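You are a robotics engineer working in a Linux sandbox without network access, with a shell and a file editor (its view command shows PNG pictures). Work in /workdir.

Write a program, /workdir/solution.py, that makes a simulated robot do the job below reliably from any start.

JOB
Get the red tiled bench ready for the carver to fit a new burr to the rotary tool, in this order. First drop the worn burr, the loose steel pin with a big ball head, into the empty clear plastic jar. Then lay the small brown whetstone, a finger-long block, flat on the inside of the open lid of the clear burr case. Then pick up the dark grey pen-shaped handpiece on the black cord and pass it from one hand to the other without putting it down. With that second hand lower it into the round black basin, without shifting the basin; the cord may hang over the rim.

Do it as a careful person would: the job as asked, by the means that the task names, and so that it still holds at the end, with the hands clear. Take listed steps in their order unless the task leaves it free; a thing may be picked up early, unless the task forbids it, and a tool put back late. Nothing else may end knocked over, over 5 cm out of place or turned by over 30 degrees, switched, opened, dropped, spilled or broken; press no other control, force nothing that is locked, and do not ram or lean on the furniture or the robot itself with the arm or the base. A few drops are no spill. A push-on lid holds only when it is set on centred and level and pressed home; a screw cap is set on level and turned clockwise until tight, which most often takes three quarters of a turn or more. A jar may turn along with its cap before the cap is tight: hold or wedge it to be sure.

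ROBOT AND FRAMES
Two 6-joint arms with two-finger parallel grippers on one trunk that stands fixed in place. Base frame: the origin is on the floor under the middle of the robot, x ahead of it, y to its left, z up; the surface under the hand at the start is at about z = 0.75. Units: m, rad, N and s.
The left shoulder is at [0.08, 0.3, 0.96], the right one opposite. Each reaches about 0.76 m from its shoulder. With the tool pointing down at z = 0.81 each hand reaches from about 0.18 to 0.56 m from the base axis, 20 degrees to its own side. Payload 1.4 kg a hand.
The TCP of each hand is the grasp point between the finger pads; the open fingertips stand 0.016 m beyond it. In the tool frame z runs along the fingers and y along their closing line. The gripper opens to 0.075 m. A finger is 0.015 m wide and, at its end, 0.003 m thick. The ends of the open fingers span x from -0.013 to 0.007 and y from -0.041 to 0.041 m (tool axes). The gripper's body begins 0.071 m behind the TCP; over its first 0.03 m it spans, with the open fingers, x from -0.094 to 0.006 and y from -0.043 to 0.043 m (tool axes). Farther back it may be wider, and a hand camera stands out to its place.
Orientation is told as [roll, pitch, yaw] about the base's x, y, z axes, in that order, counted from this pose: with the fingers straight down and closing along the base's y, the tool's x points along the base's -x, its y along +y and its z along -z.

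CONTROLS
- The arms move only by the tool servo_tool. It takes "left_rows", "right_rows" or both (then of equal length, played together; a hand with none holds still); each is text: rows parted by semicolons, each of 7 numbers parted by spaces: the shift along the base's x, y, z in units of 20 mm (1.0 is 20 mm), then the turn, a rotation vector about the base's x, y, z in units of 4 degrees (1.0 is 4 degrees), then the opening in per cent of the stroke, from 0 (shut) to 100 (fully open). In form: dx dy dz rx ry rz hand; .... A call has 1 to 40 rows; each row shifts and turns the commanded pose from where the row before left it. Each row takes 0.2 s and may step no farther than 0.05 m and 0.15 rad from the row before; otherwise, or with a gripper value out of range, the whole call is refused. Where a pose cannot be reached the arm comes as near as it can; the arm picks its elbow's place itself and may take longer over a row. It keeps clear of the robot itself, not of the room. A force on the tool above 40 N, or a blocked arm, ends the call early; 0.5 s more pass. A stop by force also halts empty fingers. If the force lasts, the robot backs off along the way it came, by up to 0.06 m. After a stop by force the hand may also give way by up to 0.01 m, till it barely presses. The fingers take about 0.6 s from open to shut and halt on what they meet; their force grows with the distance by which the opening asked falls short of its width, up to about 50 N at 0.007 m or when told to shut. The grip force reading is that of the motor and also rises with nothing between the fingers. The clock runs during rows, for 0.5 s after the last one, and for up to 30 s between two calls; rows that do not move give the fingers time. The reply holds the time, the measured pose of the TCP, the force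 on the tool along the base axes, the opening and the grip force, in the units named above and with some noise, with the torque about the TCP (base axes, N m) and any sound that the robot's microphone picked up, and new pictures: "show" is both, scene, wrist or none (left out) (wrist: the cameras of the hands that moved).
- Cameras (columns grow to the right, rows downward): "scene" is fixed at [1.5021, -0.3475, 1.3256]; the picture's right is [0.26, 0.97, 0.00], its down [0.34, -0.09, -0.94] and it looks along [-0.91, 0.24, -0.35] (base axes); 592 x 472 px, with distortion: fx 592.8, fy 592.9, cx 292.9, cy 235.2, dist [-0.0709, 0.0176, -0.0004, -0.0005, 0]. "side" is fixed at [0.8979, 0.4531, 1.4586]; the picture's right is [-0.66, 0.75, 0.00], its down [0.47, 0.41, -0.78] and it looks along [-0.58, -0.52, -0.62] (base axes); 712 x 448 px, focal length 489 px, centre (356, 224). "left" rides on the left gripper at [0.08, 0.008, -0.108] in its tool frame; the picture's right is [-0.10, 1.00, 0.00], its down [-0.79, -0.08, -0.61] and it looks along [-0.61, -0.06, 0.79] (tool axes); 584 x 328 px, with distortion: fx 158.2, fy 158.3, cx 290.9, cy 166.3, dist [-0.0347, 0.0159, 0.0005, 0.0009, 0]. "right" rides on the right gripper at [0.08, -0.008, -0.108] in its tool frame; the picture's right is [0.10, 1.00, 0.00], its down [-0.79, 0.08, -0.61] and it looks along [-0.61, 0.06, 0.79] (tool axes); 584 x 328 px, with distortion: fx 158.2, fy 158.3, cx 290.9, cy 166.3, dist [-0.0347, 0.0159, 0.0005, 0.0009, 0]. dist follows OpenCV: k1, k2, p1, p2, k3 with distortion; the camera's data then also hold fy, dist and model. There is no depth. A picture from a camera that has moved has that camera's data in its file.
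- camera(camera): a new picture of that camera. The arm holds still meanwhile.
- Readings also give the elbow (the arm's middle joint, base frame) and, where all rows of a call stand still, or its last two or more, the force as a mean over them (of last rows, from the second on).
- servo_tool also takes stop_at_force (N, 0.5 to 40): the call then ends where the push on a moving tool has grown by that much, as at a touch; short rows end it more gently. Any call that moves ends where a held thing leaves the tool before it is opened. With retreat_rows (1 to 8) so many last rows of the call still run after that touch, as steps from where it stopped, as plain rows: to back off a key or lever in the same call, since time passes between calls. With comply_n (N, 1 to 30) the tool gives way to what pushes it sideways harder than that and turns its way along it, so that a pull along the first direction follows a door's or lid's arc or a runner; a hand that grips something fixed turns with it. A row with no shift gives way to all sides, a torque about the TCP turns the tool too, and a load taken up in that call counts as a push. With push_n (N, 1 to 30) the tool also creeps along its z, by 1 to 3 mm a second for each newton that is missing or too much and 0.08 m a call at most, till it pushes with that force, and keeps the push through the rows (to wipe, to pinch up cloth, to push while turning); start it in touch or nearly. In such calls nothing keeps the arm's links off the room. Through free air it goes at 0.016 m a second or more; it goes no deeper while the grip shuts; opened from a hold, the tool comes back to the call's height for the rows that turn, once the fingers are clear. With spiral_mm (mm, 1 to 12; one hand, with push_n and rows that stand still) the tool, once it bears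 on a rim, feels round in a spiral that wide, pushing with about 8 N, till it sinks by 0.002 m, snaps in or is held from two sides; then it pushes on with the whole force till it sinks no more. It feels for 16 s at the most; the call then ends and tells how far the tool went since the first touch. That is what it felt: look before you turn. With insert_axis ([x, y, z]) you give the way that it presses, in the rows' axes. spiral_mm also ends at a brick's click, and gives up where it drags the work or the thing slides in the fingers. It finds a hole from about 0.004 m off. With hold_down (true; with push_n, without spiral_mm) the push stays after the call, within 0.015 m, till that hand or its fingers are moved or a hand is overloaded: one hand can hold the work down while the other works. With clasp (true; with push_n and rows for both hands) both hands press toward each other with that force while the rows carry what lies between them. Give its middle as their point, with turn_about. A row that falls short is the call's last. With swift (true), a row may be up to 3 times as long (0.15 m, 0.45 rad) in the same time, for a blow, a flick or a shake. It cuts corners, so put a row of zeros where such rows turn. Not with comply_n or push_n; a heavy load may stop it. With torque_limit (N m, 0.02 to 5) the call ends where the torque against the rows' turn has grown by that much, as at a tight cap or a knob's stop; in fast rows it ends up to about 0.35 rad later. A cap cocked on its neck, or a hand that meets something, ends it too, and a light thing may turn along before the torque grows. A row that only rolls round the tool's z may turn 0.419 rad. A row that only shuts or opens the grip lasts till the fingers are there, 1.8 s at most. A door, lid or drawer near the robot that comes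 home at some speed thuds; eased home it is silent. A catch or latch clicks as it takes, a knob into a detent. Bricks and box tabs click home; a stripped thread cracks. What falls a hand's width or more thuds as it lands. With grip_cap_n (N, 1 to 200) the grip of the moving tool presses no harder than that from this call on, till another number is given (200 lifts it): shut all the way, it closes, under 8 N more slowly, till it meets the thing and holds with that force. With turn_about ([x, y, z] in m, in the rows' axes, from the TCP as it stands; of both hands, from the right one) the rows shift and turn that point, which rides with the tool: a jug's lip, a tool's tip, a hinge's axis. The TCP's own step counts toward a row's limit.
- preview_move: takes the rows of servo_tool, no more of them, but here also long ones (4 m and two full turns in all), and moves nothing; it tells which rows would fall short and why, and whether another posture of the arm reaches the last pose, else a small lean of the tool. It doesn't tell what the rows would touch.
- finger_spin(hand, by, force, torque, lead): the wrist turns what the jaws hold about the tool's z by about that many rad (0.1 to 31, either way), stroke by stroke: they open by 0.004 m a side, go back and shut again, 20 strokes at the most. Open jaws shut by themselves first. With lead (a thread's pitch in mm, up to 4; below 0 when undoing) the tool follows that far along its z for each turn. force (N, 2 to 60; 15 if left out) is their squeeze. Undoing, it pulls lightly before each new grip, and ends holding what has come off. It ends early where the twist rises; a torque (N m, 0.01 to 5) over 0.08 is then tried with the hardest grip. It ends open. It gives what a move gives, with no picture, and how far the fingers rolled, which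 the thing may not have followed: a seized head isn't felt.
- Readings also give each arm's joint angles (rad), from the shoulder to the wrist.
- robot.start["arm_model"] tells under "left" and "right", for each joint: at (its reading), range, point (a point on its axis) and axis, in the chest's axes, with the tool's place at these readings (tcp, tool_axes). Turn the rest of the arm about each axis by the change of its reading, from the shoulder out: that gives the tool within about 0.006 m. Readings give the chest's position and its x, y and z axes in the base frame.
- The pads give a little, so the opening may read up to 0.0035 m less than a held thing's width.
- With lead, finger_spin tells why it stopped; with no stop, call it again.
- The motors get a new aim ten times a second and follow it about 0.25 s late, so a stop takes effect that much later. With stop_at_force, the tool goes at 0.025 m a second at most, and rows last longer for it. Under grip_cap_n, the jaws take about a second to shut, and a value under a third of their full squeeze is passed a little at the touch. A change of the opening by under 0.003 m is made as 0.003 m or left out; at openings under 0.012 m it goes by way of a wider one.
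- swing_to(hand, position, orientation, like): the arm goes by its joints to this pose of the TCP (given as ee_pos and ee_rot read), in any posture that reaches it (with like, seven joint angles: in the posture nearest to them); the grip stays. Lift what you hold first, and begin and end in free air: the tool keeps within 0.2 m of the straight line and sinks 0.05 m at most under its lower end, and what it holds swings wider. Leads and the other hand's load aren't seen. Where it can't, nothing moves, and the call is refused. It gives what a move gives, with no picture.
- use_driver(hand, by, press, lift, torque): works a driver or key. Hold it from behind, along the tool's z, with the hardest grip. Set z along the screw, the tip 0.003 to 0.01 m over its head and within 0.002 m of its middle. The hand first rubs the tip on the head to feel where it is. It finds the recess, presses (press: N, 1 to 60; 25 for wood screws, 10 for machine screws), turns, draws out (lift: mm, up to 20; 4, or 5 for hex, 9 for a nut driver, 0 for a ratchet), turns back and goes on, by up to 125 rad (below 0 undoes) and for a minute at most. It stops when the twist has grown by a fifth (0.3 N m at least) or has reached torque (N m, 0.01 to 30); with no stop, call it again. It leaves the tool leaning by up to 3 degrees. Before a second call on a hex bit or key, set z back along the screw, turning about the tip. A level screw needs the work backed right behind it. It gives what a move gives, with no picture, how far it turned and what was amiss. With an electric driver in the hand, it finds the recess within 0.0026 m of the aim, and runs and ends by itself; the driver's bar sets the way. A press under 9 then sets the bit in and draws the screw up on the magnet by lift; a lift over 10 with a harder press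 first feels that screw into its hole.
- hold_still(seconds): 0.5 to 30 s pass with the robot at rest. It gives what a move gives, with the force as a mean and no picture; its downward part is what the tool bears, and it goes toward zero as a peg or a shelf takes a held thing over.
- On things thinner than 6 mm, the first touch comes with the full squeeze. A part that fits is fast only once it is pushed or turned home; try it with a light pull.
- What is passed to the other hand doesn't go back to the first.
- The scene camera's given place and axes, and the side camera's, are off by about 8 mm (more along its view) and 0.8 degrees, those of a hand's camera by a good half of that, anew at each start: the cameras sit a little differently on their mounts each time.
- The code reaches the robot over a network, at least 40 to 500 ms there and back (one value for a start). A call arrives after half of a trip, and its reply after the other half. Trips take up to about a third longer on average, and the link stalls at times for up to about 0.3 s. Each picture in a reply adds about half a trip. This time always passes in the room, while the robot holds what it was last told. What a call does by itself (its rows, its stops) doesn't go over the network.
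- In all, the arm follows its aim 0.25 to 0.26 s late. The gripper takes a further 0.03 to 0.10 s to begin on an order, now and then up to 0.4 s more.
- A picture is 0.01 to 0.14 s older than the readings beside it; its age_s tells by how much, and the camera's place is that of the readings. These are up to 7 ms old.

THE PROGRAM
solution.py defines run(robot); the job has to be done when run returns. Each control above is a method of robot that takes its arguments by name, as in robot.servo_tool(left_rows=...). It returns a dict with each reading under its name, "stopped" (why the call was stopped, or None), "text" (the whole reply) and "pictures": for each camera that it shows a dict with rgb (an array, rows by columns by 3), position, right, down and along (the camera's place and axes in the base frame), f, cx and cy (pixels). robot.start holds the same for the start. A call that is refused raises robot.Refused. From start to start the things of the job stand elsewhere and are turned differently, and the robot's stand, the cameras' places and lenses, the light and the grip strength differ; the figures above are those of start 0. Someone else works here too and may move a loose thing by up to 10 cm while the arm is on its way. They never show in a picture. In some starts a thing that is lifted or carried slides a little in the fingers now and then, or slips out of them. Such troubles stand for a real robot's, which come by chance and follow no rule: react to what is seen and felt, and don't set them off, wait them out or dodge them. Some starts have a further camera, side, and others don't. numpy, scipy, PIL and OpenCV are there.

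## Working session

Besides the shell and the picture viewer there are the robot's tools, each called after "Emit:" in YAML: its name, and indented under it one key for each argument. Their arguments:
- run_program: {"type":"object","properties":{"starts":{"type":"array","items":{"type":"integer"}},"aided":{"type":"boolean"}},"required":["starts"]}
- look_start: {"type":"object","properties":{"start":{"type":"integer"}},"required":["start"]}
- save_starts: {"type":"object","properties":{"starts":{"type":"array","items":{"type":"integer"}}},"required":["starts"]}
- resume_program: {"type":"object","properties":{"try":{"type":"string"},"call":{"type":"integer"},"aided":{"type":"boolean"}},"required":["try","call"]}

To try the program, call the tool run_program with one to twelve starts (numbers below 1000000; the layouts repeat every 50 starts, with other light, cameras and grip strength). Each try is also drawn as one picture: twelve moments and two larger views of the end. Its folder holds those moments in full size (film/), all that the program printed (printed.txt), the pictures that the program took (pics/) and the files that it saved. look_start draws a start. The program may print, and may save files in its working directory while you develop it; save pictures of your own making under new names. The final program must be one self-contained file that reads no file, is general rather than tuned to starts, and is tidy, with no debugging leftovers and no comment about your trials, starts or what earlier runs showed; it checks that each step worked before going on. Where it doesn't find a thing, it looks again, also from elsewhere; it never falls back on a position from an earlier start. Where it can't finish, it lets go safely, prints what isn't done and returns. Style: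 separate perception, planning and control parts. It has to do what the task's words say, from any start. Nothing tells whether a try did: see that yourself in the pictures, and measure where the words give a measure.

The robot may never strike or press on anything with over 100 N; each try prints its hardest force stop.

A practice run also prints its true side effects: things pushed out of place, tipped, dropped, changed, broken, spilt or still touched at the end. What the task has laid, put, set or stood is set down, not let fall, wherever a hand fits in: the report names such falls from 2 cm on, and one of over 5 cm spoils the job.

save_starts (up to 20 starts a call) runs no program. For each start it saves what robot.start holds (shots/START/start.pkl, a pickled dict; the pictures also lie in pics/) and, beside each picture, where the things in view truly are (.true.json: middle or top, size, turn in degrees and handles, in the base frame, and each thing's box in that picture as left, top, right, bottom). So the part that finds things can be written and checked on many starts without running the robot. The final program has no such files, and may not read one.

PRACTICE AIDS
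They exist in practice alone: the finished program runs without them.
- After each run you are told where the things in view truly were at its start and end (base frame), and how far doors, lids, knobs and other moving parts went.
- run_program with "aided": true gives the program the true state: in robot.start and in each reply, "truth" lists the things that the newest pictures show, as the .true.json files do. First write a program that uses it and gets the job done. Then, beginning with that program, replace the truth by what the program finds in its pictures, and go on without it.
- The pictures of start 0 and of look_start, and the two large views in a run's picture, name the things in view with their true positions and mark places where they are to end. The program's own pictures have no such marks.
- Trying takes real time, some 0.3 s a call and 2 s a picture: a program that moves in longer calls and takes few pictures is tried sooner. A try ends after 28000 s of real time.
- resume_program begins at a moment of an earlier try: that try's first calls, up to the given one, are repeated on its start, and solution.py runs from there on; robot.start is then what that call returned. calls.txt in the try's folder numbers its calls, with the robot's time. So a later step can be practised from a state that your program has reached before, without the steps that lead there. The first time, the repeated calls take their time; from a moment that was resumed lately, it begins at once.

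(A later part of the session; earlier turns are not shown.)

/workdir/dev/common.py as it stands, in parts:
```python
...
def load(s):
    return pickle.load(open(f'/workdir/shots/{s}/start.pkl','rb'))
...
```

View /workdir/dev/g1.png

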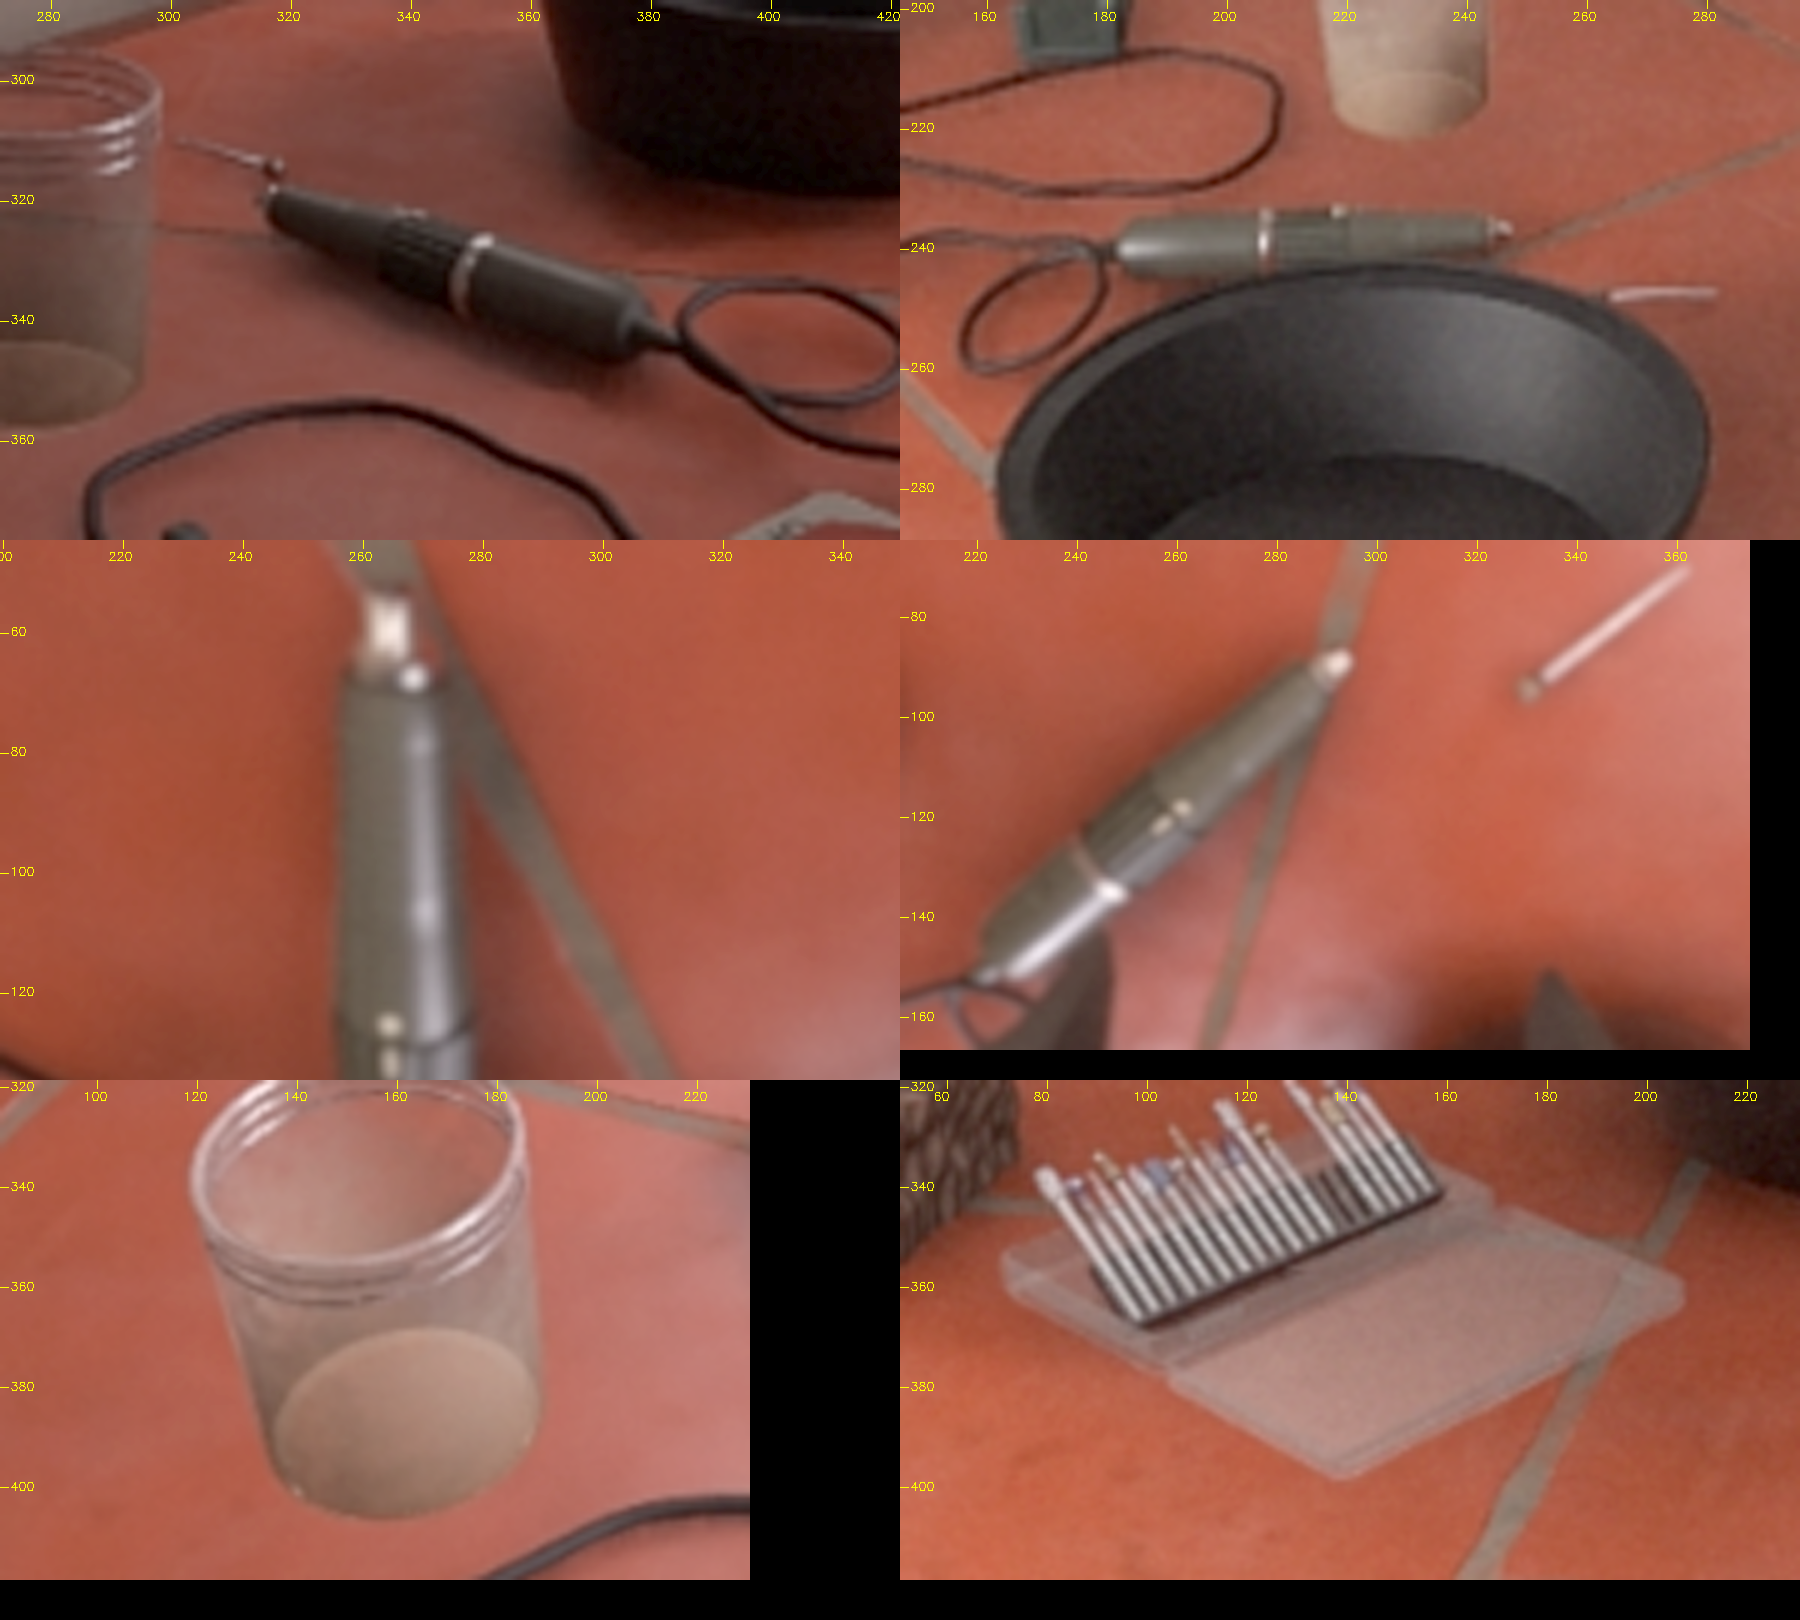

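```bash
mkdir -p /workdir/src; cd /workdir/src; cat > a_head.py <<'E'
"""Ready the carver's bench: burr into the jar, whetstone onto the case lid, handpiece into the basin."""
import math
from dataclasses import dataclass, replace

import cv2
import numpy as np
from scipy.optimize import least_squares
from scipy.spatial.transform import Rotation

# Sizes of the things (m).
BENCH_Z = 0.75
BURR_LENGTH, BURR_SHANK, BURR_BALL = 0.052, 0.003, 0.007
JAR_RADIUS, JAR_HEIGHT = 0.037, 0.094
STONE_LENGTH, STONE_WIDTH, STONE_HEIGHT = 0.078, 0.028, 0.014
LID_LENGTH, LID_WIDTH, LID_FLOOR = 0.116, 0.074, 0.004
PEN_LENGTH, PEN_RADIUS = 0.156, 0.0135
BASIN_RADIUS, BASIN_HEIGHT, BASIN_FLOOR, BASIN_FLOOR_RADIUS, BASIN_MOUTH_RADIUS = 0.113, 0.072, 0.004, 0.082, 0.102
BOTTLE_RADIUS, BOTTLE_HEIGHT = 0.018, 0.098

# The hand.
STROKE = 0.075
TIP = 0.016
DOWN = np.diag([-1.0, 1.0, -1.0])
UP = np.array([0.0, 0.0, 1.0])


class Setback(Exception):
    """An attempt at a step has failed; the step may be tried again."""


# ----------------------------------------------------------------------------------------------
# Geometry
# ----------------------------------------------------------------------------------------------

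def turn(vector):
    return Rotation.from_rotvec(vector).as_matrix()


def turn_vector(matrix):
    return Rotation.from_matrix(matrix).as_rotvec()


def heading(yaw):
    return np.array([math.cos(yaw), math.sin(yaw), 0.0])


def wrapped(angle, period=2 * math.pi):
    return (angle + period / 2) % period - period / 2


def at_height(xy, z):
    return np.array([xy[0], xy[1], z])


def attitude(yaw=0.0, pitch=0.0, roll=0.0):
    """Tool axes: the fingers swing ahead by pitch, then leftward by roll, and all turns by yaw."""
    return turn(yaw * UP) @ turn([roll, 0, 0]) @ turn([0, -pitch, 0]) @ DOWN


def lean_and_yaw(axes):
    """Splits tool axes into the shortest turn from straight down and the yaw that goes before it."""
    normal = np.cross(-UP, axes[:, 2])
    size = np.linalg.norm(normal)
    lean = normal / size * math.atan2(size, -axes[2, 2]) if size > 1e-9 else np.zeros(3)
    upright = turn(-lean) @ axes
    return lean, math.atan2(-upright[1, 0], -upright[0, 0])


@dataclass
class Pose:
    position: np.ndarray
    axes: np.ndarray

    def to_base(self, points):
        return np.asarray(points) @ self.axes.T + self.position

    def to_tool(self, points):
        return (np.asarray(points) - self.position) @ self.axes

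    def shifted(self, shift):
        return Pose(self.position + shift, self.axes)

    def backed_off(self, distance):
        return self.shifted(-distance * self.axes[:, 2])

    def towards(self, other, share):
        """The pose part way to another; the yaw never passes through the wrist's blind side."""
        (lean0, yaw0), (lean1, yaw1) = lean_and_yaw(self.axes), lean_and_yaw(other.axes)
        axes = turn(lean0 + share * (lean1 - lean0)) @ attitude(yaw0 + share * (yaw1 - yaw0))
        return Pose(self.position + share * (other.position - self.position), axes)


@dataclass
class Thing:
    """A thing on the bench: its middle (x, y), the way its long axis points, and how well it matched."""
    xy: np.ndarray
    yaw: float = 0.0
    score: float = 0.0
    height: float = 0.0

E
cat > c_plan.py <<'E'

# ----------------------------------------------------------------------------------------------
# Planning
# ----------------------------------------------------------------------------------------------

class Reach:
    """Tells from the arm's model how far a pose lies inside the arm's limits."""

    def __init__(self, model, chest):
        point, axis = np.array(model["point"]), np.array(model["axis"])
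        self.base = np.array(chest) + [point[0, 0], point[0, 1], point[1, 2]]
        self.offset = np.linalg.norm((point[1] - point[0])[:2])
        upper, fore = point[3] - point[1], point[4] - point[3]
        self.upper, self.fore = np.linalg.norm(upper), np.linalg.norm(fore)
        self.elbow_zero = model["at"][3] - math.acos(upper @ fore / self.upper / self.fore)
        wrist = point[6] + axis[6] * ((point[5] - point[6]) @ axis[6])
        self.link = np.linalg.norm(np.cross(wrist - point[4], axis[4]))
        self.wrist = (wrist - model["tcp"]) @ np.array(model["tool_axes"]).T
        self.limits = np.array(model["range"])

    def slack(self, pose):
        """Positive where the pose is reached with some room to spare, in about radians."""
        offset = pose.to_base(self.wrist) - self.base
        out = heading(math.atan2(offset[1], offset[0]))
        fingers = pose.axes[:, 2]
        pitch = math.atan2(fingers @ out, fingers[2]) % (2 * math.pi)
        radial = offset @ out - self.offset - self.link * math.sin(pitch)
        rise = offset[2] - self.link * math.cos(pitch)
        span = math.hypot(radial, rise)
        stretch = 5 * (self.upper + self.fore - 0.012 - span)
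        if stretch < 0:
            return stretch
        cosine = (self.upper ** 2 + span ** 2 - self.fore ** 2) / (2 * self.upper * span)
        shoulder = math.atan2(radial, rise) - math.acos(np.clip(cosine, -1, 1))
        forearm = math.atan2(radial - self.upper * math.sin(shoulder), rise - self.upper * math.cos(shoulder))
        ahead = math.sin(pitch) * UP - math.cos(pitch) * out
        angles = [shoulder, forearm - shoulder + self.elbow_zero, pitch - forearm - self.elbow_zero,
                  math.acos(np.clip(fingers[1] * out[0] - fingers[0] * out[1], -1, 1)),
                  math.acos(np.clip(-pose.axes[:, 0] @ ahead, -1, 1))]
        low, high = self.limits[[1, 3, 4, 5, 6]].T
        return min(stretch, np.min(angles - low) - 0.08, np.min(high - angles) - 0.08)

    def eased(self, pose):
        """The pose, with the fingers leant outward as little as is needed to reach it."""
        offset = pose.position - self.base
        sideways = heading(math.atan2(offset[1], offset[0]) - math.pi / 2)
        leant = [Pose(pose.position, turn(lean * sideways) @ pose.axes) for lean in np.radians(range(0, 61, 2))]
        return next((each for each in leant if self.slack(each) >= 0), None) or max(leant, key=self.slack)


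def hand_points(opening):
    """Points on the hull of the fingers, the gripper's body and the camera, in the tool frame."""
    depth = np.linspace(-0.07, TIP, 10)
    knots = [-0.07, -0.062, -0.045, -0.02, 0.0, TIP]
    front = np.interp(depth, knots, [-0.098, -0.098, -0.062, -0.034, -0.016, -0.008])
    thickness = np.interp(depth, knots, [0.026, 0.026, 0.021, 0.014, 0.008, 0.003])
    points = [(x, side * (opening / 2 + y), z)
              for z, far, thick in zip(depth, front, thickness)
              for x in np.linspace(far, 0.007, 2 + int(-far / 0.015)) for y in (0, thick) for side in (-1, 1)]
    points += [(x, y, z) for x in np.linspace(-0.094, 0.006, 7) for y in np.linspace(-0.046, 0.046, 7)
               for z in (-0.071, -0.1)]
    points += [(x, y, -0.112) for x in np.linspace(0, 0.07, 5) for y in (-0.012, 0.012)]
    points += [(x, y, z) for x, z in ((0.07, -0.12), (0.087, -0.103), (0.104, -0.12)) for y in (-0.022, 0, 0.022)]
    return np.array(points)


def beyond_box(*excess):
    """Signed distance from a solid, given how far points lie beyond each of its perpendicular bounds."""
    excess = np.stack(excess)
    return np.linalg.norm(np.maximum(excess, 0), axis=0) + np.minimum(excess.max(axis=0), 0)


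def distance_to(name, thing, points):
    """Signed distances of points from a thing on the bench."""
    offset, z = points[:, :2] - thing.xy, points[:, 2] - BENCH_Z
    radial = np.linalg.norm(offset, axis=1)
    along, across = offset @ heading(thing.yaw)[:2], offset @ heading(thing.yaw + math.pi / 2)[:2]
    if name == "basin":
        wall = np.interp(z, [0, BASIN_HEIGHT], [BASIN_FLOOR_RADIUS, BASIN_MOUTH_RADIUS])
        half = (BASIN_RADIUS - BASIN_MOUTH_RADIUS) / 2
        return beyond_box(np.abs(radial - wall - half) - half, z - BASIN_HEIGHT)
    if name == "jar":
        return beyond_box(radial - JAR_RADIUS, z - JAR_HEIGHT)
    if name == "bottle":
        return np.minimum(beyond_box(radial - BOTTLE_RADIUS, z - 0.7 * BOTTLE_HEIGHT),
                          beyond_box(radial - 0.008, z - BOTTLE_HEIGHT))
    if name == "lid":
        return beyond_box(np.abs(along - LID_WIDTH) - LID_WIDTH / 2, np.abs(across) - LID_LENGTH / 2, z - 0.04)
    length, width, height = {"handpiece": (PEN_LENGTH, 2 * PEN_RADIUS, 2 * PEN_RADIUS),
                             "stone": (STONE_LENGTH, STONE_WIDTH, STONE_HEIGHT),
                             "burr": (BURR_LENGTH, BURR_BALL, BURR_BALL)}[name]
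    return beyond_box(np.abs(along) - length / 2, np.abs(across) - width / 2, z - height)


def clearance(pose, points, obstacles):
    placed = pose.to_base(points)
    return min([distance_to(name, thing, placed).min() for name, thing in obstacles.items()] + [1.0])


def choose(options, reach, opening, obstacles, what):
    """The best of some (pose, cost) options: reached, also from just above, and clear of the obstacles."""
    points = hand_points(opening)
    best, least = None, math.inf
    for pose, cost in sorted(options, key=lambda option: option[1]):
        if cost >= least:
            break
        if min(reach.slack(pose), reach.slack(pose.shifted(0.03 * UP)) + 0.03) < 0:
            continue
        room = clearance(pose, points, obstacles)
        cost += 100 * max(0.0, 0.02 - room)
        if room > 0 and cost < least:
            best, least = pose, cost
    if best is None:
        raise Setback(f"no clear pose within reach {what}")
    return best


def poses_around(point, held_at, yaws, pitches, rolls, preferred_pitch=0.0, cost=0.0):
    """Options that bring the tool point held_at to a point, for angles in rad (yaw) and degrees."""
    options = []
    for yaw in yaws:
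        for pitch in np.radians(pitches):
            for roll in np.radians(rolls):
                axes = attitude(wrapped(yaw), pitch, roll)
                options.append((Pose(point - axes @ held_at, axes),
                                cost + abs(pitch - preferred_pitch) + 3 * abs(roll) + 0.1 * abs(wrapped(yaw))))
    return options

E
cat > d_ctrl.py <<'E'

# ----------------------------------------------------------------------------------------------
# Control
# ----------------------------------------------------------------------------------------------

class Link:
    """The robot, with its newest readings."""

    def __init__(self, robot):
        self.robot = robot
        self.reading = robot.start

    def servo(self, **arguments):
        try:
            self.reading = self.robot.servo_tool(**arguments)
        except self.robot.Refused as refusal:
            raise Setback(f"a move was refused: {refusal}")
        return self.reading


class Arm:
    """One arm. It keeps count of the commanded pose (aim), which the soft joints follow with a lag."""

    SAFE_Z = BENCH_Z + 0.14
    ROW_TURN = 0.11

    def __init__(self, link, side):
        self.link, self.side = link, side
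        start = link.robot.start
        self.reach = Reach(start["arm_model"][side], start["chest position"])
        self.aim = self.pose
        self.grip = self.opening

    @property
    def pose(self):
        reading = self.link.reading
        axes = Rotation.from_euler("xyz", reading[f"{self.side}_ee_rot"]).as_matrix() @ DOWN
        return Pose(np.array(reading[f"{self.side}_ee_pos"]), axes)

    @property
    def opening(self):
        return self.link.reading[f"{self.side}_opening"]

    def _row(self, shift=np.zeros(3), rotation=np.zeros(3)):
        numbers = [*(shift / 0.02), *(np.degrees(rotation) / 4), np.clip(100 * self.grip / STROKE, 0, 100)]
        return " ".join(f"{number:.4f}" for number in numbers)

    def _play(self, rows, **arguments):
        """Plays rows; returns why they were cut short, or None."""
        reply = self.link.servo(**{f"{self.side}_rows": ";".join(rows)}, **arguments)
        short = next((line for line in reply["text"].splitlines() if "out of reach" in line), None)
        return reply["stopped"] or short

    def follow(self, poses, step=0.025, **arguments):
        """Leads the aim through the poses; returns why it was cut short, or None."""
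        path = [self.aim]
        for goal in poses:
            start = path[-1]
            (lean0, yaw0), (lean1, yaw1) = lean_and_yaw(start.axes), lean_and_yaw(goal.axes)
            angle = np.linalg.norm(lean1 - lean0) + abs(yaw1 - yaw0)
            count = math.ceil(max(np.linalg.norm(goal.position - start.position) / step, angle / self.ROW_TURN, 1))
            path += [start.towards(goal, (k + 1) / count) for k in range(count)]
        rows = [self._row(b.position - a.position, turn_vector(b.axes @ a.axes.T)) for a, b in zip(path, path[1:])]
        for first in range(0, len(rows), 39):
            trouble = self._play(rows[first:first + 39] + [self._row()], **arguments)
            if trouble:
                self.aim = self.pose
                return trouble
        self.aim = path[-1]
        return None

    def move(self, *poses, **arguments):
        trouble = self.follow(poses, **arguments)
        if trouble and "out of reach" not in trouble:
            raise Setback(f"the {self.side} arm stopped: {trouble}")

    def corrected(self, goal):
        """The aim that would bring the tool to the goal if its lag stayed as it is."""
        pose = self.pose
        return Pose(self.aim.position + goal.position - pose.position, goal.axes @ pose.axes.T @ self.aim.axes)

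    def settle(self, goal, within=0.002, rounds=3):
        """Corrects the lag until the readings show the tool at the goal."""
        for _ in range(rounds):
            pose = self.pose
            if (np.linalg.norm(goal.position - pose.position) < within
                    and np.linalg.norm(turn_vector(goal.axes @ pose.axes.T)) < 0.025):
                break
            self.move(self.corrected(goal), step=0.01)

    def travel(self, goal, height=SAFE_Z, step=0.025):
        """Up, across above everything on the bench, and down to the goal."""
        start = self.aim
        level = [Pose(at_height(pose.position, max(pose.position[2], height)), pose.axes) for pose in (start, goal)]
        across = [level[0].towards(level[1], share) for share in np.linspace(0, 1, 5)]
        self.move(*[self.reach.eased(pose) for pose in across], goal, step=step)

    def set_grip(self, opening, **arguments):
        self.grip = opening
        self._play([self._row()] * 5, **arguments)

    def feel_down(self, goal, spare, press=0.002):
        """Lowers the tool through the goal, by spare at the most, till something bears it. True if so."""
        self.move(self.corrected(goal.shifted(0.008 * UP)), step=0.008)
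        while self.pose.position[2] > goal.position[2] - spare:
            before = self.pose.position[2]
            aim = self.corrected(Pose(at_height(goal.position, before), self.pose.axes))
            aim = self.aim.towards(aim, 0.5)
            if self.follow([aim.shifted(-0.004 * UP)], step=0.002):
                return True
            if before - self.pose.position[2] < 0.001:
                self.move(self.aim.shifted((0.004 - press) * UP))
                return True
        return False

E
cat > /workdir/dev/rec.py <<'E'

import pickle
class Rec:
    """development only: records every call"""
    def __init__(s,robot):
        s.r=robot; s.log=[('start',{},robot.start)]; s.Refused=robot.Refused; s.start=robot.start; s.tag=''
    def __getattr__(s,n):
        f=getattr(s.r,n)
        def g(**k):
            out=f(**k); s.log.append((n,dict(k,tag=s.tag),out))
            if out.get('stopped'): print('   [%d] STOP'%(len(s.log)-1),out['stopped'])
            for line in out['text'].splitlines():
                if 'out of reach' in line or 'sound' in line or 'heard' in line: print('   [%d]'%(len(s.log)-1),line)
            return out
        return g
    def dump(s): pickle.dump(s.log,open('log.pkl','wb'))
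E
cat > /workdir/dev/aided1.py <<'E'

NAMES={'burr':'round burr','jar':'plastic jar','stone':'small whetstone','lid':'burr case lid','handpiece':'rotary handpiece','basin':'black rubber basin','bottle':'glue bottle'}
def run(robot):
    r=Rec(robot)
    try: job(r)
    finally: r.dump()
def job(r):
    link=Link(r); R=Arm(link,'right'); L=Arm(link,'left')
    def truth(name):
        for n,k,o in reversed(r.log):
            for t in o.get('truth',[]):
                if t['name']==NAMES[name]:
                    yaw=math.radians(t.get('yaw',-90))
                    if name!='stone': yaw+=math.pi/2
                    return Thing(np.array(t.get('centre',t.get('top'))[:2]),yaw,height=t.get('centre',t.get('top'))[2])
    def obst(*skip):
        return {n:truth(n) for n in NAMES if n not in skip and truth(n) is not None}
    def shot(cam,tag):
        r.tag=tag; o=r.camera(camera=cam if isinstance(cam,str) else cam.side); r.tag=''
        r.log[-1][1]['reading']={k:v for k,v in link.reading.items() if k not in('pictures','text','truth','arm_model')}
    def say(a,m):
        e=a.pose; print(m,'t',link.reading['time_s'],e.position,'lag',((e.position-a.aim.position)*1000).round(1),np.round(link.reading[a.side+'_ee_rot'],2),'op',a.opening,link.reading[a.side+'_grip_force'],link.reading[a.side+'_wrist_force'],link.reading[a.side+'_moment'])
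    P=lambda x,y,z,*a: Pose(np.array([x,y,z]),attitude(*np.radians(a)))
    tip=np.array([0,0,TIP])
    for a,s in((R,-1),(L,1)):
        a.travel(a.reach.eased(P(0.37,0.21*s,0.95))); shot(a,'survey1')
        a.travel(a.reach.eased(P(0.50,0.21*s,0.95,0,12))); shot(a,'survey2')
    L.travel(P(0.33,0.3,0.95))
    # burr
    def grasp_burr():
        b=truth('burr')
        return choose(poses_around(at_height(b.xy,BENCH_Z),tip,[b.yaw,b.yaw+math.pi],range(0,31,3),[0]),R.reach,0.026,obst('burr'),'burr')
    g=grasp_burr(); R.travel(g.backed_off(0.09)); shot(R,'burr far')
    R.set_grip(0.026); g=grasp_burr(); R.travel(g.shifted(0.03*UP),height=0.85); shot(R,'burr near')
    g=grasp_burr(); R.settle(g.shifted(0.025*UP)); say(R,'above burr')
    print(R.feel_down(g,0.015)); say(R,'touch'); shot(R,'burr touch')
    R.set_grip(0); say(R,'closed')
    R.move(R.aim.shifted(0.035*UP),step=0.008); say(R,'lifted'); shot(R,'burr held')
    j=truth('jar')
    R.travel(R.reach.eased(P(*j.xy,0.92))); shot(R,'jar far')
    j=truth('jar')
    g=choose(poses_around(at_height(j.xy,BENCH_Z+JAR_HEIGHT),tip,[0],range(0,41,3),[0],preferred_pitch=0.35),R.reach,0,obst('jar','burr'),'jar')
    R.move(g.shifted(0.025*UP)); R.settle(g.shifted(0.02*UP)); shot(R,'jar near')
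    R.move(R.corrected(g.shifted(-0.008*UP)),step=0.008); say(R,'in jar'); shot(R,'jar in')
    R.set_grip(0.016); R.move(R.aim.shifted(0.05*UP)); R.set_grip(STROKE)
    R.travel(R.reach.eased(P(j.xy[0]+0.05,j.xy[1],0.90))); shot(R,'jar check'); print('burr',truth('burr'))
    R.travel(P(0.36,-0.25,0.93))
    # stone
    def grasp_stone():
        b=truth('stone')
        return choose(poses_around(at_height(b.xy,BENCH_Z+0.002),tip,[b.yaw,b.yaw+math.pi],range(-9,31,3),[0]),L.reach,0.055,obst('stone'),'stone')
    g=grasp_stone(); L.travel(L.reach.eased(g.shifted(0.12*UP))); shot(L,'stone far')
    L.set_grip(0.055); g=grasp_stone(); L.travel(g.shifted(0.04*UP),height=0.87); shot(L,'stone near')
    g=grasp_stone(); L.settle(g.shifted(0.035*UP)); say(L,'above stone')
    print(L.feel_down(g,0.015)); say(L,'touch'); z0=L.pose.position[2]
    L.set_grip(0); say(L,'closed')
    L.move(L.aim.shifted(0.04*UP),step=0.008); say(L,'lifted'); shot(L,'stone held')
    lid=truth('lid')
    L.travel(L.reach.eased(P(*lid.xy,0.89,-45))); shot(L,'lid far')
    lid=truth('lid')
    g=choose(poses_around(at_height(lid.xy,BENCH_Z+LID_FLOOR),tip,[lid.yaw-math.pi/2],range(0,31,3),range(-15,16,3)),L.reach,0.04,obst('stone'),'lid')
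    L.travel(g.shifted(0.04*UP),height=0.87); L.settle(g.shifted(0.035*UP)); shot(L,'lid near')
    print(L.feel_down(g,0.015)); say(L,'touch')
    L.set_grip(0.042); L.move(L.aim.shifted(0.05*UP),step=0.01); L.set_grip(STROKE)
    L.travel(L.reach.eased(P(lid.xy[0]+0.02,lid.xy[1],0.89))); shot(L,'lid check'); print('stone',truth('stone'))
    L.travel(P(0.38,0.28,0.93))
    # handpiece
    REAR,FRONT=0.045,-0.036
    def grasp_pen():
        b=truth('handpiece')
        return choose(poses_around(at_height(b.xy,BENCH_Z+PEN_RADIUS)+REAR*heading(b.yaw),np.array([-0.003,0,0.003]),[b.yaw],range(0,41,3),[0]),R.reach,0.06,obst('handpiece','burr'),'pen')
    g=grasp_pen(); R.travel(R.reach.eased(g.shifted(0.12*UP-0.03*heading(0)))); shot(R,'pen far')
    R.set_grip(0.06); g=grasp_pen(); R.travel(g.backed_off(0.05),height=0.87); shot(R,'pen near')
    g=grasp_pen(); R.settle(g.shifted(0.04*UP)); say(R,'above pen')
    print(R.feel_down(g,0.015)); say(R,'touch')
    R.set_grip(0); say(R,'closed'); pitch=math.asin(g.axes[0,2])
    R.move(R.aim.shifted(0.04*UP),step=0.008); say(R,'lifted'); shot(R,'pen held')
    basin=truth('basin')
    mid=np.array([basin.xy[0]-0.03,basin.xy[1]-0.05,0.90]); ax=heading(0)
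    a=attitude(0,pitch,math.radians(55)); hr=Pose(mid+REAR*ax-a@np.array([-0.003,0,0.003]),a)
    R.travel(hr,step=0.015); R.settle(hr); say(R,'offer'); shot(R,'pen offer'); shot('scene','offer'); shot('side','offer'); print('pen',truth('handpiece'),mid)
    a=attitude(0,math.radians(20),math.radians(-55)); hl=Pose(mid+FRONT*ax-a@np.array([-0.003,0,-0.002]),a)
    L.travel(hl.backed_off(0.10),height=0.93); shot(L,'take far')
    L.move(hl.backed_off(0.045)); L.settle(hl.backed_off(0.045)); shot(L,'take near'); shot(R,'take near')
    L.move(L.corrected(hl),step=0.008); L.settle(hl); say(L,'around'); shot(L,'take around'); shot('scene','around'); shot('side','around')
    L.set_grip(0); say(L,'closed'); say(R,'closed'); shot(L,'take closed')
    R.set_grip(0.06); say(L,'released'); R.move(R.aim.backed_off(0.08),step=0.01); shot(L,'take done'); shot(R,'take done'); print('pen',truth('handpiece'))
    R.travel(P(0.36,-0.25,0.95),height=0.95)
    basin=truth('basin')
    g=choose(poses_around(at_height(basin.xy,BENCH_Z+BASIN_FLOOR+PEN_RADIUS)+(FRONT-0.003)*ax,np.array([-0.003,0,-0.002]),[0],[20],range(-21,1,3)),L.reach,0.04,obst('handpiece'),'basin')
    L.move(L.reach.eased(g.shifted(0.11*UP)),step=0.015); say(L,'over basin'); shot(L,'basin far'); shot('scene','basin'); print('pen',truth('handpiece'))
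    L.move(g.shifted(0.05*UP),step=0.008); L.settle(g.shifted(0.05*UP)); say(L,'in basin'); shot(L,'basin near')
    print(L.feel_down(g,0.015)); say(L,'touch'); shot(L,'basin touch'); print('pen',truth('handpiece'))
    L.set_grip(0.045); L.move(L.aim.shifted(0.08*UP),step=0.01); L.set_grip(STROKE)
    L.travel(L.reach.eased(P(basin.xy[0]+0.02,basin.xy[1]+0.03,0.92))); shot(L,'basin check'); print('pen',truth('handpiece'))
    L.travel(P(0.36,0.25,0.95))
E
cd /workdir; cat src/a_head.py src/c_plan.py src/d_ctrl.py dev/rec.py dev/aided1.py > solution.py; cd dev; python3 -c "
import sys; sys.path.insert(0,'..')
from common import load,pickle
from solution import *
d=load(1)
for side in('left','right'):
    r=Reach(d['arm_model'][side],d['chest position']); print(vars(r))
print(r.slack(Pose(np.array([0.4284,-0.2212,0.951]),attitude(0,-0.08))), r.slack(Pose(np.array([0.52,-0.19,0.81]),attitude())), len(hand_points(0.03)))
"
```

```text
{'base': array([0.0601, 0.2999, 0.9599]), 'offset': np.float64(0.020000249998437525), 'upper': np.float64(0.26403622857479236), 'fore': np.float64(0.25222696128685373), 'elbow_zero': 0.2397073063170303, 'link': np.float64(0.0739261758146365), 'wrist': array([-4.39881964e-02, -5.81906477e-06, -1.66352511e-01]), 'limits': array([[-2.58309,  3.01942],
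       [-1.53589,  2.05949],
       [ 0.     ,  0.     ],
       [ 0.03491,  3.05433],
       [-1.53589,  1.53589],
       [ 0.03491,  3.10669],
       [-2.05949,  2.05949]])}
{'base': array([ 0.0601, -0.3001,  0.9599]), 'offset': np.float64(0.020000249998437525), 'upper': np.float64(0.2640375920205303), 'fore': np.float64(0.252215364321843), 'elbow_zero': 0.2399687335797449, 'link': np.float64(0.07401271153413502), 'wrist': array([-4.40173598e-02, -2.09991576e-05, -1.66260912e-01]), 'limits': array([[-2.58309,  3.01942],
       [-1.53589,  2.05949],
       [ 0.     ,  0.     ],
       [ 0.03491,  3.05433],
       [-1.53589,  1.53589],
       [ 0.03491,  3.10669],
       [-2.05949,  2.05949]])}
-0.04439535438883972 0.0014174727271376586 301
```

Emit:
run_program:
  starts: [1,19]
  aided: true

```text
start 1: the program ran to its end; ended at 228 s after 132 calls; force stops 0; side effects: none; picture: runs/004_start1/film.png
truly, at the start (base frame, m): round burr middle [0.406, -0.12, 0.753], turned -90.0 degrees; plastic jar top [0.5, -0.3, 0.753], turned -90.0 degrees; small whetstone middle [0.344, 0.361, 0.757], turned -59.0 degrees; burr case lid top [0.513, 0.28, 0.754], turned -90.0 degrees; rotary handpiece middle [0.54, -0.16, 0.763], turned -90.0 degrees; black rubber basin top [0.52, 0.07, 0.754], turned -90.0 degrees; plastic jar middle [0.5, -0.3, 0.797], turned -90.0 degrees; burr case lid middle [0.513, 0.28, 0.753], turned to 180.0 degrees (shut 0.0, open 180.0); burr rack middle [0.58, 0.28, 0.762], turned to 38.7 degrees (shut 0.0, open 75.0); needle burr middle [0.593, 0.289, 0.772], turned -90.0 degrees; drum burr middle [0.59, 0.3, 0.77], turned -90.0 degrees; cone burr middle [0.593, 0.312, 0.772], turned -90.0 degrees; ball burr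 middle [0.591, 0.324, 0.771], turned -90.0 degrees; ball burr middle [0.589, 0.265, 0.769], turned -90.0 degrees; drum burr middle [0.593, 0.271, 0.772], turned -90.0 degrees; drum burr middle [0.593, 0.329, 0.772], turned -90.0 degrees
truly, at the end (base frame, m): round burr middle [0.495, -0.3, 0.757], turned -93.0 degrees; plastic jar top [0.499, -0.3, 0.753], turned -90.0 degrees; small whetstone middle [0.514, 0.281, 0.761], turned -93.0 degrees; burr case lid top [0.511, 0.28, 0.754], turned -90.0 degrees; rotary handpiece middle [0.53, 0.068, 0.785], turned 37.0 degrees; black rubber basin top [0.525, 0.08, 0.754], turned -98.0 degrees; plastic jar middle [0.499, -0.3, 0.797], turned -90.0 degrees; burr case lid middle [0.511, 0.28, 0.753], turned to 180.0 degrees (shut 0.0, open 180.0); burr rack middle [0.578, 0.28, 0.762], turned to 38.0 degrees (shut 0.0, open 75.0); drum burr middle [0.587, 0.242, 0.769], turned -90.0 degrees; needle burr middle [0.592, 0.231, 0.772], turned -90.0 degrees; ball burr middle [0.587, 0.265, 0.769], turned -90.0 degrees; black rubber basin middle [0.525, 0.08, 0.786], turned -98.0 degrees; flame burr middle [0.592, 0.248, 0.772], turned -91.0 degrees; ball burr middle [0.59, 0.237, 0.771], turned -90.0 degrees; flame burr middle [0.588, 0.277, 0.77], turned -90.0 degrees
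truly, parts that move: burr case lid turns from 0 (shut) to 180 (open) degrees: 180 at the start, 180 to 180 on the way, 180 at the end; burr rack turns from 0 (shut) to 75 (open) degrees: 38.7 at the start, 38 to 38.7 on the way, 38 at the end; collet ring turns from 0 (shut) to 60 (open) degrees: 0 at the start, 0 to 0 on the way, 0 at the end; power switch turns from -14 (shut) to 14 (open) degrees: -14 at the start, -14 to -14 on the way, -14 at the end; burr case lid turns from 0 (shut) to 180 (open) degrees: 180 at the start, 180 to 180 on the way, 180 at the end; burr case lid turns from 0 (shut) to 180 (open) degrees: 180 at the start, 180 to 180 on the way, 180 at the end
g [-0.2  0.7  5.7] [-0.    0.   -1.03] op 0.0273 54.9 [-2.4, -1.1, 4.6] [0.03, 0.02, 0.0]
lifted t 94.4 [0.3408 0.3607 0.796 ] lag [-3.8 -0.4 -3.4] [-0.02  0.01 -1.03] op 0.0273 55.5 [0.0, 0.6, -3.1] [0.06, -0.02, 0.03]
True
touch t 113.5 [0.5115 0.2796 0.7702] lag [2.1 0.5 7.3] [ 0.11  0.   -1.58] op 0.0273 54.4 [-0.4, 0.6, 3.0] [-0.13, 0.08, -0.01]
stone Thing(xy=array([0.514, 0.281]), yaw=-1.6231562043547265, score=0.0, height=0.761)
above pen t 142.9 [ 0.5789 -0.1619  0.8015] lag [-5.4 -1.  -7.2] [-0.   -0.25  0.  ] op 0.0601 0.0 [11.3, 3.5, -0.4] [-0.01, 0.1, -0.02]
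True
touch t 149.4 [ 0.581  -0.1604  0.772 ] lag [-3.8 -1.1 -2.8] [ 0.   -0.27 -0.  ] op 0.0601 0.1 [-2.7, -0.6, -0.8] [0.01, -0.02, -0.02]
closed t 151.5 [ 0.5809 -0.1596  0.7728] lag [-3.9 -0.3 -2. ] [ 0.01 -0.27 -0.  ] op 0.0279 55.2 [-9.4, -2.5, 0.4] [0.01, -0.1, 0.0]
lifted t 153.7 [ 0.5799 -0.1604  0.8063] lag [-4.9 -1.1 -8.5] [ 0.   -0.26 -0.  ] op 0.0279 54.7 [-6.1, -1.4, -3.3] [0.05, -0.09, 0.01]
offer t 162.9 [0.5299 0.0183 0.9009] lag [ -5.1  -7.7 -28.1] [ 0.98 -0.14 -0.21] op 0.0279 55.3 [-0.1, -0.2, -4.5] [-0.06, -0.04, -0.07]
pen Thing(xy=array([0.498, 0.025]), yaw=-0.0872664625997166, score=0.0, height=0.883) [0.49 0.02 0.9 ]
around t 179.1 [0.4526 0.0182 0.8976] lag [-1.6  4.6  1.9] [-0.99 -0.2   0.29] op 0.075 0.1 [-3.9, 1.0, 0.8] [0.01, 0.03, -0.04]
closed t 183.0 [0.4535 0.0219 0.8898] lag [-0.7  8.3 -5.9] [-0.96 -0.19  0.3 ] op 0.0216 55.1 [-1.0, 2.4, -0.1] [0.08, 0.1, 0.01]
closed t 183.0 [0.5304 0.0184 0.9047] lag [ -4.6  -7.6 -24.3] [ 0.99 -0.14 -0.21] op 0.0279 54.9 [3.0, 0.6, -3.7] [0.01, 0.01, 0.08]
released t 185.6 [0.4526 0.0206 0.8896] lag [-1.6  7.  -6.1] [-0.96 -0.19  0.3 ] op 0.0216 55.4 [-0.9, 1.5, -0.6] [-0.01, 0.01, -0.05]
pen Thing(xy=array([0.497, 0.021]), yaw=-0.06981317007977328, score=0.0, height=0.887)
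over basin t 196.7 [0.4712 0.075  0.8704] lag [-7.7  5.  -4.2] [ 0.   -0.31 -0.  ] op 0.0216 55.0 [-5.4, 3.5, 0.1] [-0.06, 0.08, 0.03]
pen Thing(xy=array([0.516, 0.076]), yaw=3.385938748868999, score=0.0, height=0.867)
in basin t 204.4 [0.4779 0.0711 0.811 ] lag [-13.3   7.2  -5.2] [ 0.   -0.34  0.  ] op 0.0216 54.7 [-0.7, 0.4, 0.5] [0.01, 0.09, 0.03]
True
touch t 213.8 [0.4876 0.0656 0.7727] lag [ 7.8 -3.   4.9] [-0.04 -0.44  0.02] op 0.0214 54.9 [3.6, -2.4, 2.1] [-0.01, -0.22, 0.01]
pen Thing(xy=array([0.531, 0.067]), yaw=2.234021442552742, score=0.0, height=0.784)
pen Thing(xy=array([0.53 , 0.068]), yaw=2.2165681500327983, score=0.0, height=0.785)

start 19: the program ran to its end; ended at 195 s after 127 calls; force stops 0; side effects: none; picture: runs/004_start19/film.png
truly, at the start (base frame, m): round burr middle [0.456, -0.17, 0.753], turned -90.0 degrees; plastic jar top [0.55, -0.35, 0.753], turned -90.0 degrees; small whetstone middle [0.405, 0.081, 0.757], turned -34.0 degrees; burr case lid top [0.563, 0.23, 0.754], turned -90.0 degrees; rotary handpiece middle [0.59, -0.21, 0.763], turned -90.0 degrees; black rubber basin top [0.57, 0.02, 0.754], turned -90.0 degrees; glue bottle middle [0.5, 0.45, 0.799], turned -90.0 degrees; burr case lid middle [0.563, 0.23, 0.753], turned to 180.0 degrees (shut 0.0, open 180.0); marking scriber middle [0.43, 0.533, 0.759], turned -90.0 degrees; plastic jar middle [0.55, -0.35, 0.797], turned -90.0 degrees; needle burr middle [0.641, 0.268, 0.771], turned -90.0 degrees; ball burr middle [0.641, 0.273, 0.771], turned -90.0 degrees; burr rack middle [0.63, 0.23, 0.762], turned to 38.7 degrees (shut 0.0, open 75.0); flame burr middle [0.64, 0.256, 0.77], turned -90.0 degrees; drum burr middle [0.643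, 0.279, 0.772], turned -90.0 degrees; cone burr middle [0.643, 0.262, 0.772], turned -90.0 degrees
truly, at the end (base frame, m): round burr middle [0.545, -0.352, 0.757], turned -80.0 degrees; plastic jar top [0.55, -0.35, 0.753], turned -90.0 degrees; small whetstone middle [0.562, 0.23, 0.761], turned -87.0 degrees; burr case lid top [0.563, 0.23, 0.754], turned -90.0 degrees; rotary handpiece middle [0.571, 0.022, 0.784], turned 12.0 degrees; black rubber basin top [0.571, 0.023, 0.754], turned -92.0 degrees; plastic jar middle [0.55, -0.35, 0.797], turned -90.0 degrees; burr case lid middle [0.563, 0.23, 0.753], turned to 180.0 degrees (shut 0.0, open 180.0); glue bottle middle [0.5, 0.45, 0.799], turned -90.0 degrees; burr rack middle [0.63, 0.23, 0.762], turned to 35.5 degrees (shut 0.0, open 75.0); needle burr middle [0.642, 0.268, 0.77], turned -90.0 degrees; needle burr middle [0.644, 0.239, 0.771], turned -90.0 degrees; flame burr middle [0.641, 0.256, 0.769], turned -90.0 degrees; ball burr middle [0.64, 0.244, 0.768], turned -90.0 degrees; flame burr middle [0.641, 0.227, 0.769], turned -90.0 degrees; cone burr middle [0.641, 0.233, 0.769], turned -90.0 degrees
truly, parts that move: burr case lid turns from 0 (shut) to 180 (open) degrees: 180 at the start, 180 to 180 on the way, 180 at the end; burr rack turns from 0 (shut) to 75 (open) degrees: 38.7 at the start, 35.5 to 38.7 on the way, 35.5 at the end; collet ring turns from 0 (shut) to 60 (open) degrees: 0 at the start, 0 to 0 on the way, 0 at the end; power switch turns from -14 (shut) to 14 (open) degrees: -14 at the start, -14 to -14 on the way, -14 at the end; direction switch slides from 0 (shut) to 16 (open) mm: 0 at the start, 0 to 0 on the way, 0 at the end; burr case lid turns from 0 (shut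) to 180 (open) degrees: 180 at the start, 180 to 180 on the way, 180 at the end
-1.8  6.3] [ 0.01 -0.37 -0.6 ] op 0.0274 57.6 [-2.2, 2.1, 2.5] [0.01, 0.08, -0.01]
lifted t 82.0 [0.393  0.0896 0.7922] lag [-4.8  3.  -8.7] [ 0.   -0.34 -0.6 ] op 0.0274 58.4 [0.3, 0.2, -2.9] [-0.02, -0.05, -0.01]
True
touch t 98.8 [0.5632 0.2299 0.7895] lag [ 3.5  0.5 14.3] [ 0.12  0.   -1.57] op 0.0274 57.9 [5.3, -0.7, 5.4] [-0.22, 0.21, -0.06]
stone Thing(xy=array([0.562, 0.23 ]), yaw=-1.5184364492350666, score=0.0, height=0.761)
above pen t 126.2 [ 0.6285 -0.2106  0.8006] lag [-1.3  0.7 -3. ] [-0.  -0.4  0. ] op 0.0599 0.1 [-5.2, 0.0, 0.2] [-0.01, -0.07, 0.0]
True
touch t 133.4 [ 0.6321 -0.2105  0.7699] lag [1.1 0.3 3.9] [ 0.   -0.43  0.  ] op 0.0599 0.0 [-0.5, -0.3, 0.2] [0.02, -0.01, -0.04]
closed t 135.3 [ 0.6334 -0.2071  0.7688] lag [2.4 3.7 2.8] [ 0.02 -0.44 -0.  ] op 0.0281 57.8 [4.5, 1.6, -0.2] [-0.01, 0.01, 0.01]
lifted t 137.4 [ 0.6216 -0.2109  0.7839] lag [ -9.4  -0.1 -22.1] [ 0.   -0.38  0.  ] op 0.0281 58.1 [-5.7, -0.6, -4.1] [0.08, -0.1, -0.01]
offer t 145.8 [ 0.5814 -0.0308  0.9007] lag [ -2.8  -8.9 -27. ] [ 1.   -0.24 -0.35] op 0.0281 58.0 [1.6, 0.2, -3.8] [-0.05, 0.0, -0.03]
pen Thing(xy=array([ 0.54, -0.03]), yaw=0.06981317007977306, score=0.0, height=0.89) [ 0.54 -0.03  0.9 ]
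around t 155.7 [ 0.5013 -0.0318  0.897 ] lag [-0.7  2.6  2.7] [-0.99 -0.19  0.29] op 0.0751 0.0 [-4.7, 2.4, 0.7] [0.01, 0.05, -0.1]
closed t 158.5 [ 0.5022 -0.03    0.8932] lag [ 0.2  4.4 -1.1] [-0.97 -0.19  0.3 ] op 0.022 58.2 [0.0, 1.2, 0.7] [0.08, 0.06, 0.01]
closed t 158.5 [ 0.5817 -0.0305  0.9024] lag [ -2.5  -8.6 -25.3] [ 1.01 -0.24 -0.34] op 0.0281 58.4 [1.6, -0.8, -4.2] [0.0, 0.04, 0.06]
released t 160.6 [ 0.5021 -0.0301  0.893 ] lag [ 0.1  4.3 -1.3] [-0.97 -0.19  0.3 ] op 0.022 58.1 [-0.4, 0.8, 0.8] [-0.04, -0.02, -0.07]
pen Thing(xy=array([ 0.537, -0.031]), yaw=0.05235987755982996, score=0.0, height=0.886)
over basin t 170.1 [0.522  0.0235 0.8668] lag [-6.9  3.5 -7.8] [-0.03 -0.37  0.01] op 0.022 57.0 [-6.6, 4.5, 0.4] [-0.08, 0.14, 0.03]
pen Thing(xy=array([0.562, 0.026]), yaw=2.9321531433504733, score=0.0, height=0.858)
in basin t 176.3 [0.5285 0.0206 0.8073] lag [ -6.6   3.6 -11.5] [ 0.   -0.34  0.  ] op 0.0218 58.0 [-2.6, 0.0, -0.9] [-0.04, -0.13, 0.08]
True
touch t 181.1 [0.5335 0.0181 0.7845] lag [0.4 0.9 2.4] [-0.02 -0.38  0.01] op 0.0218 58.1 [5.2, -4.2, 0.9] [0.05, 0.05, 0.08]
pen Thing(xy=array([0.572, 0.021]), yaw=2.3387411976724017, score=0.0, height=0.783)
pen Thing(xy=array([0.571, 0.022]), yaw=1.7802358370342162, score=0.0, height=0.784)
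```

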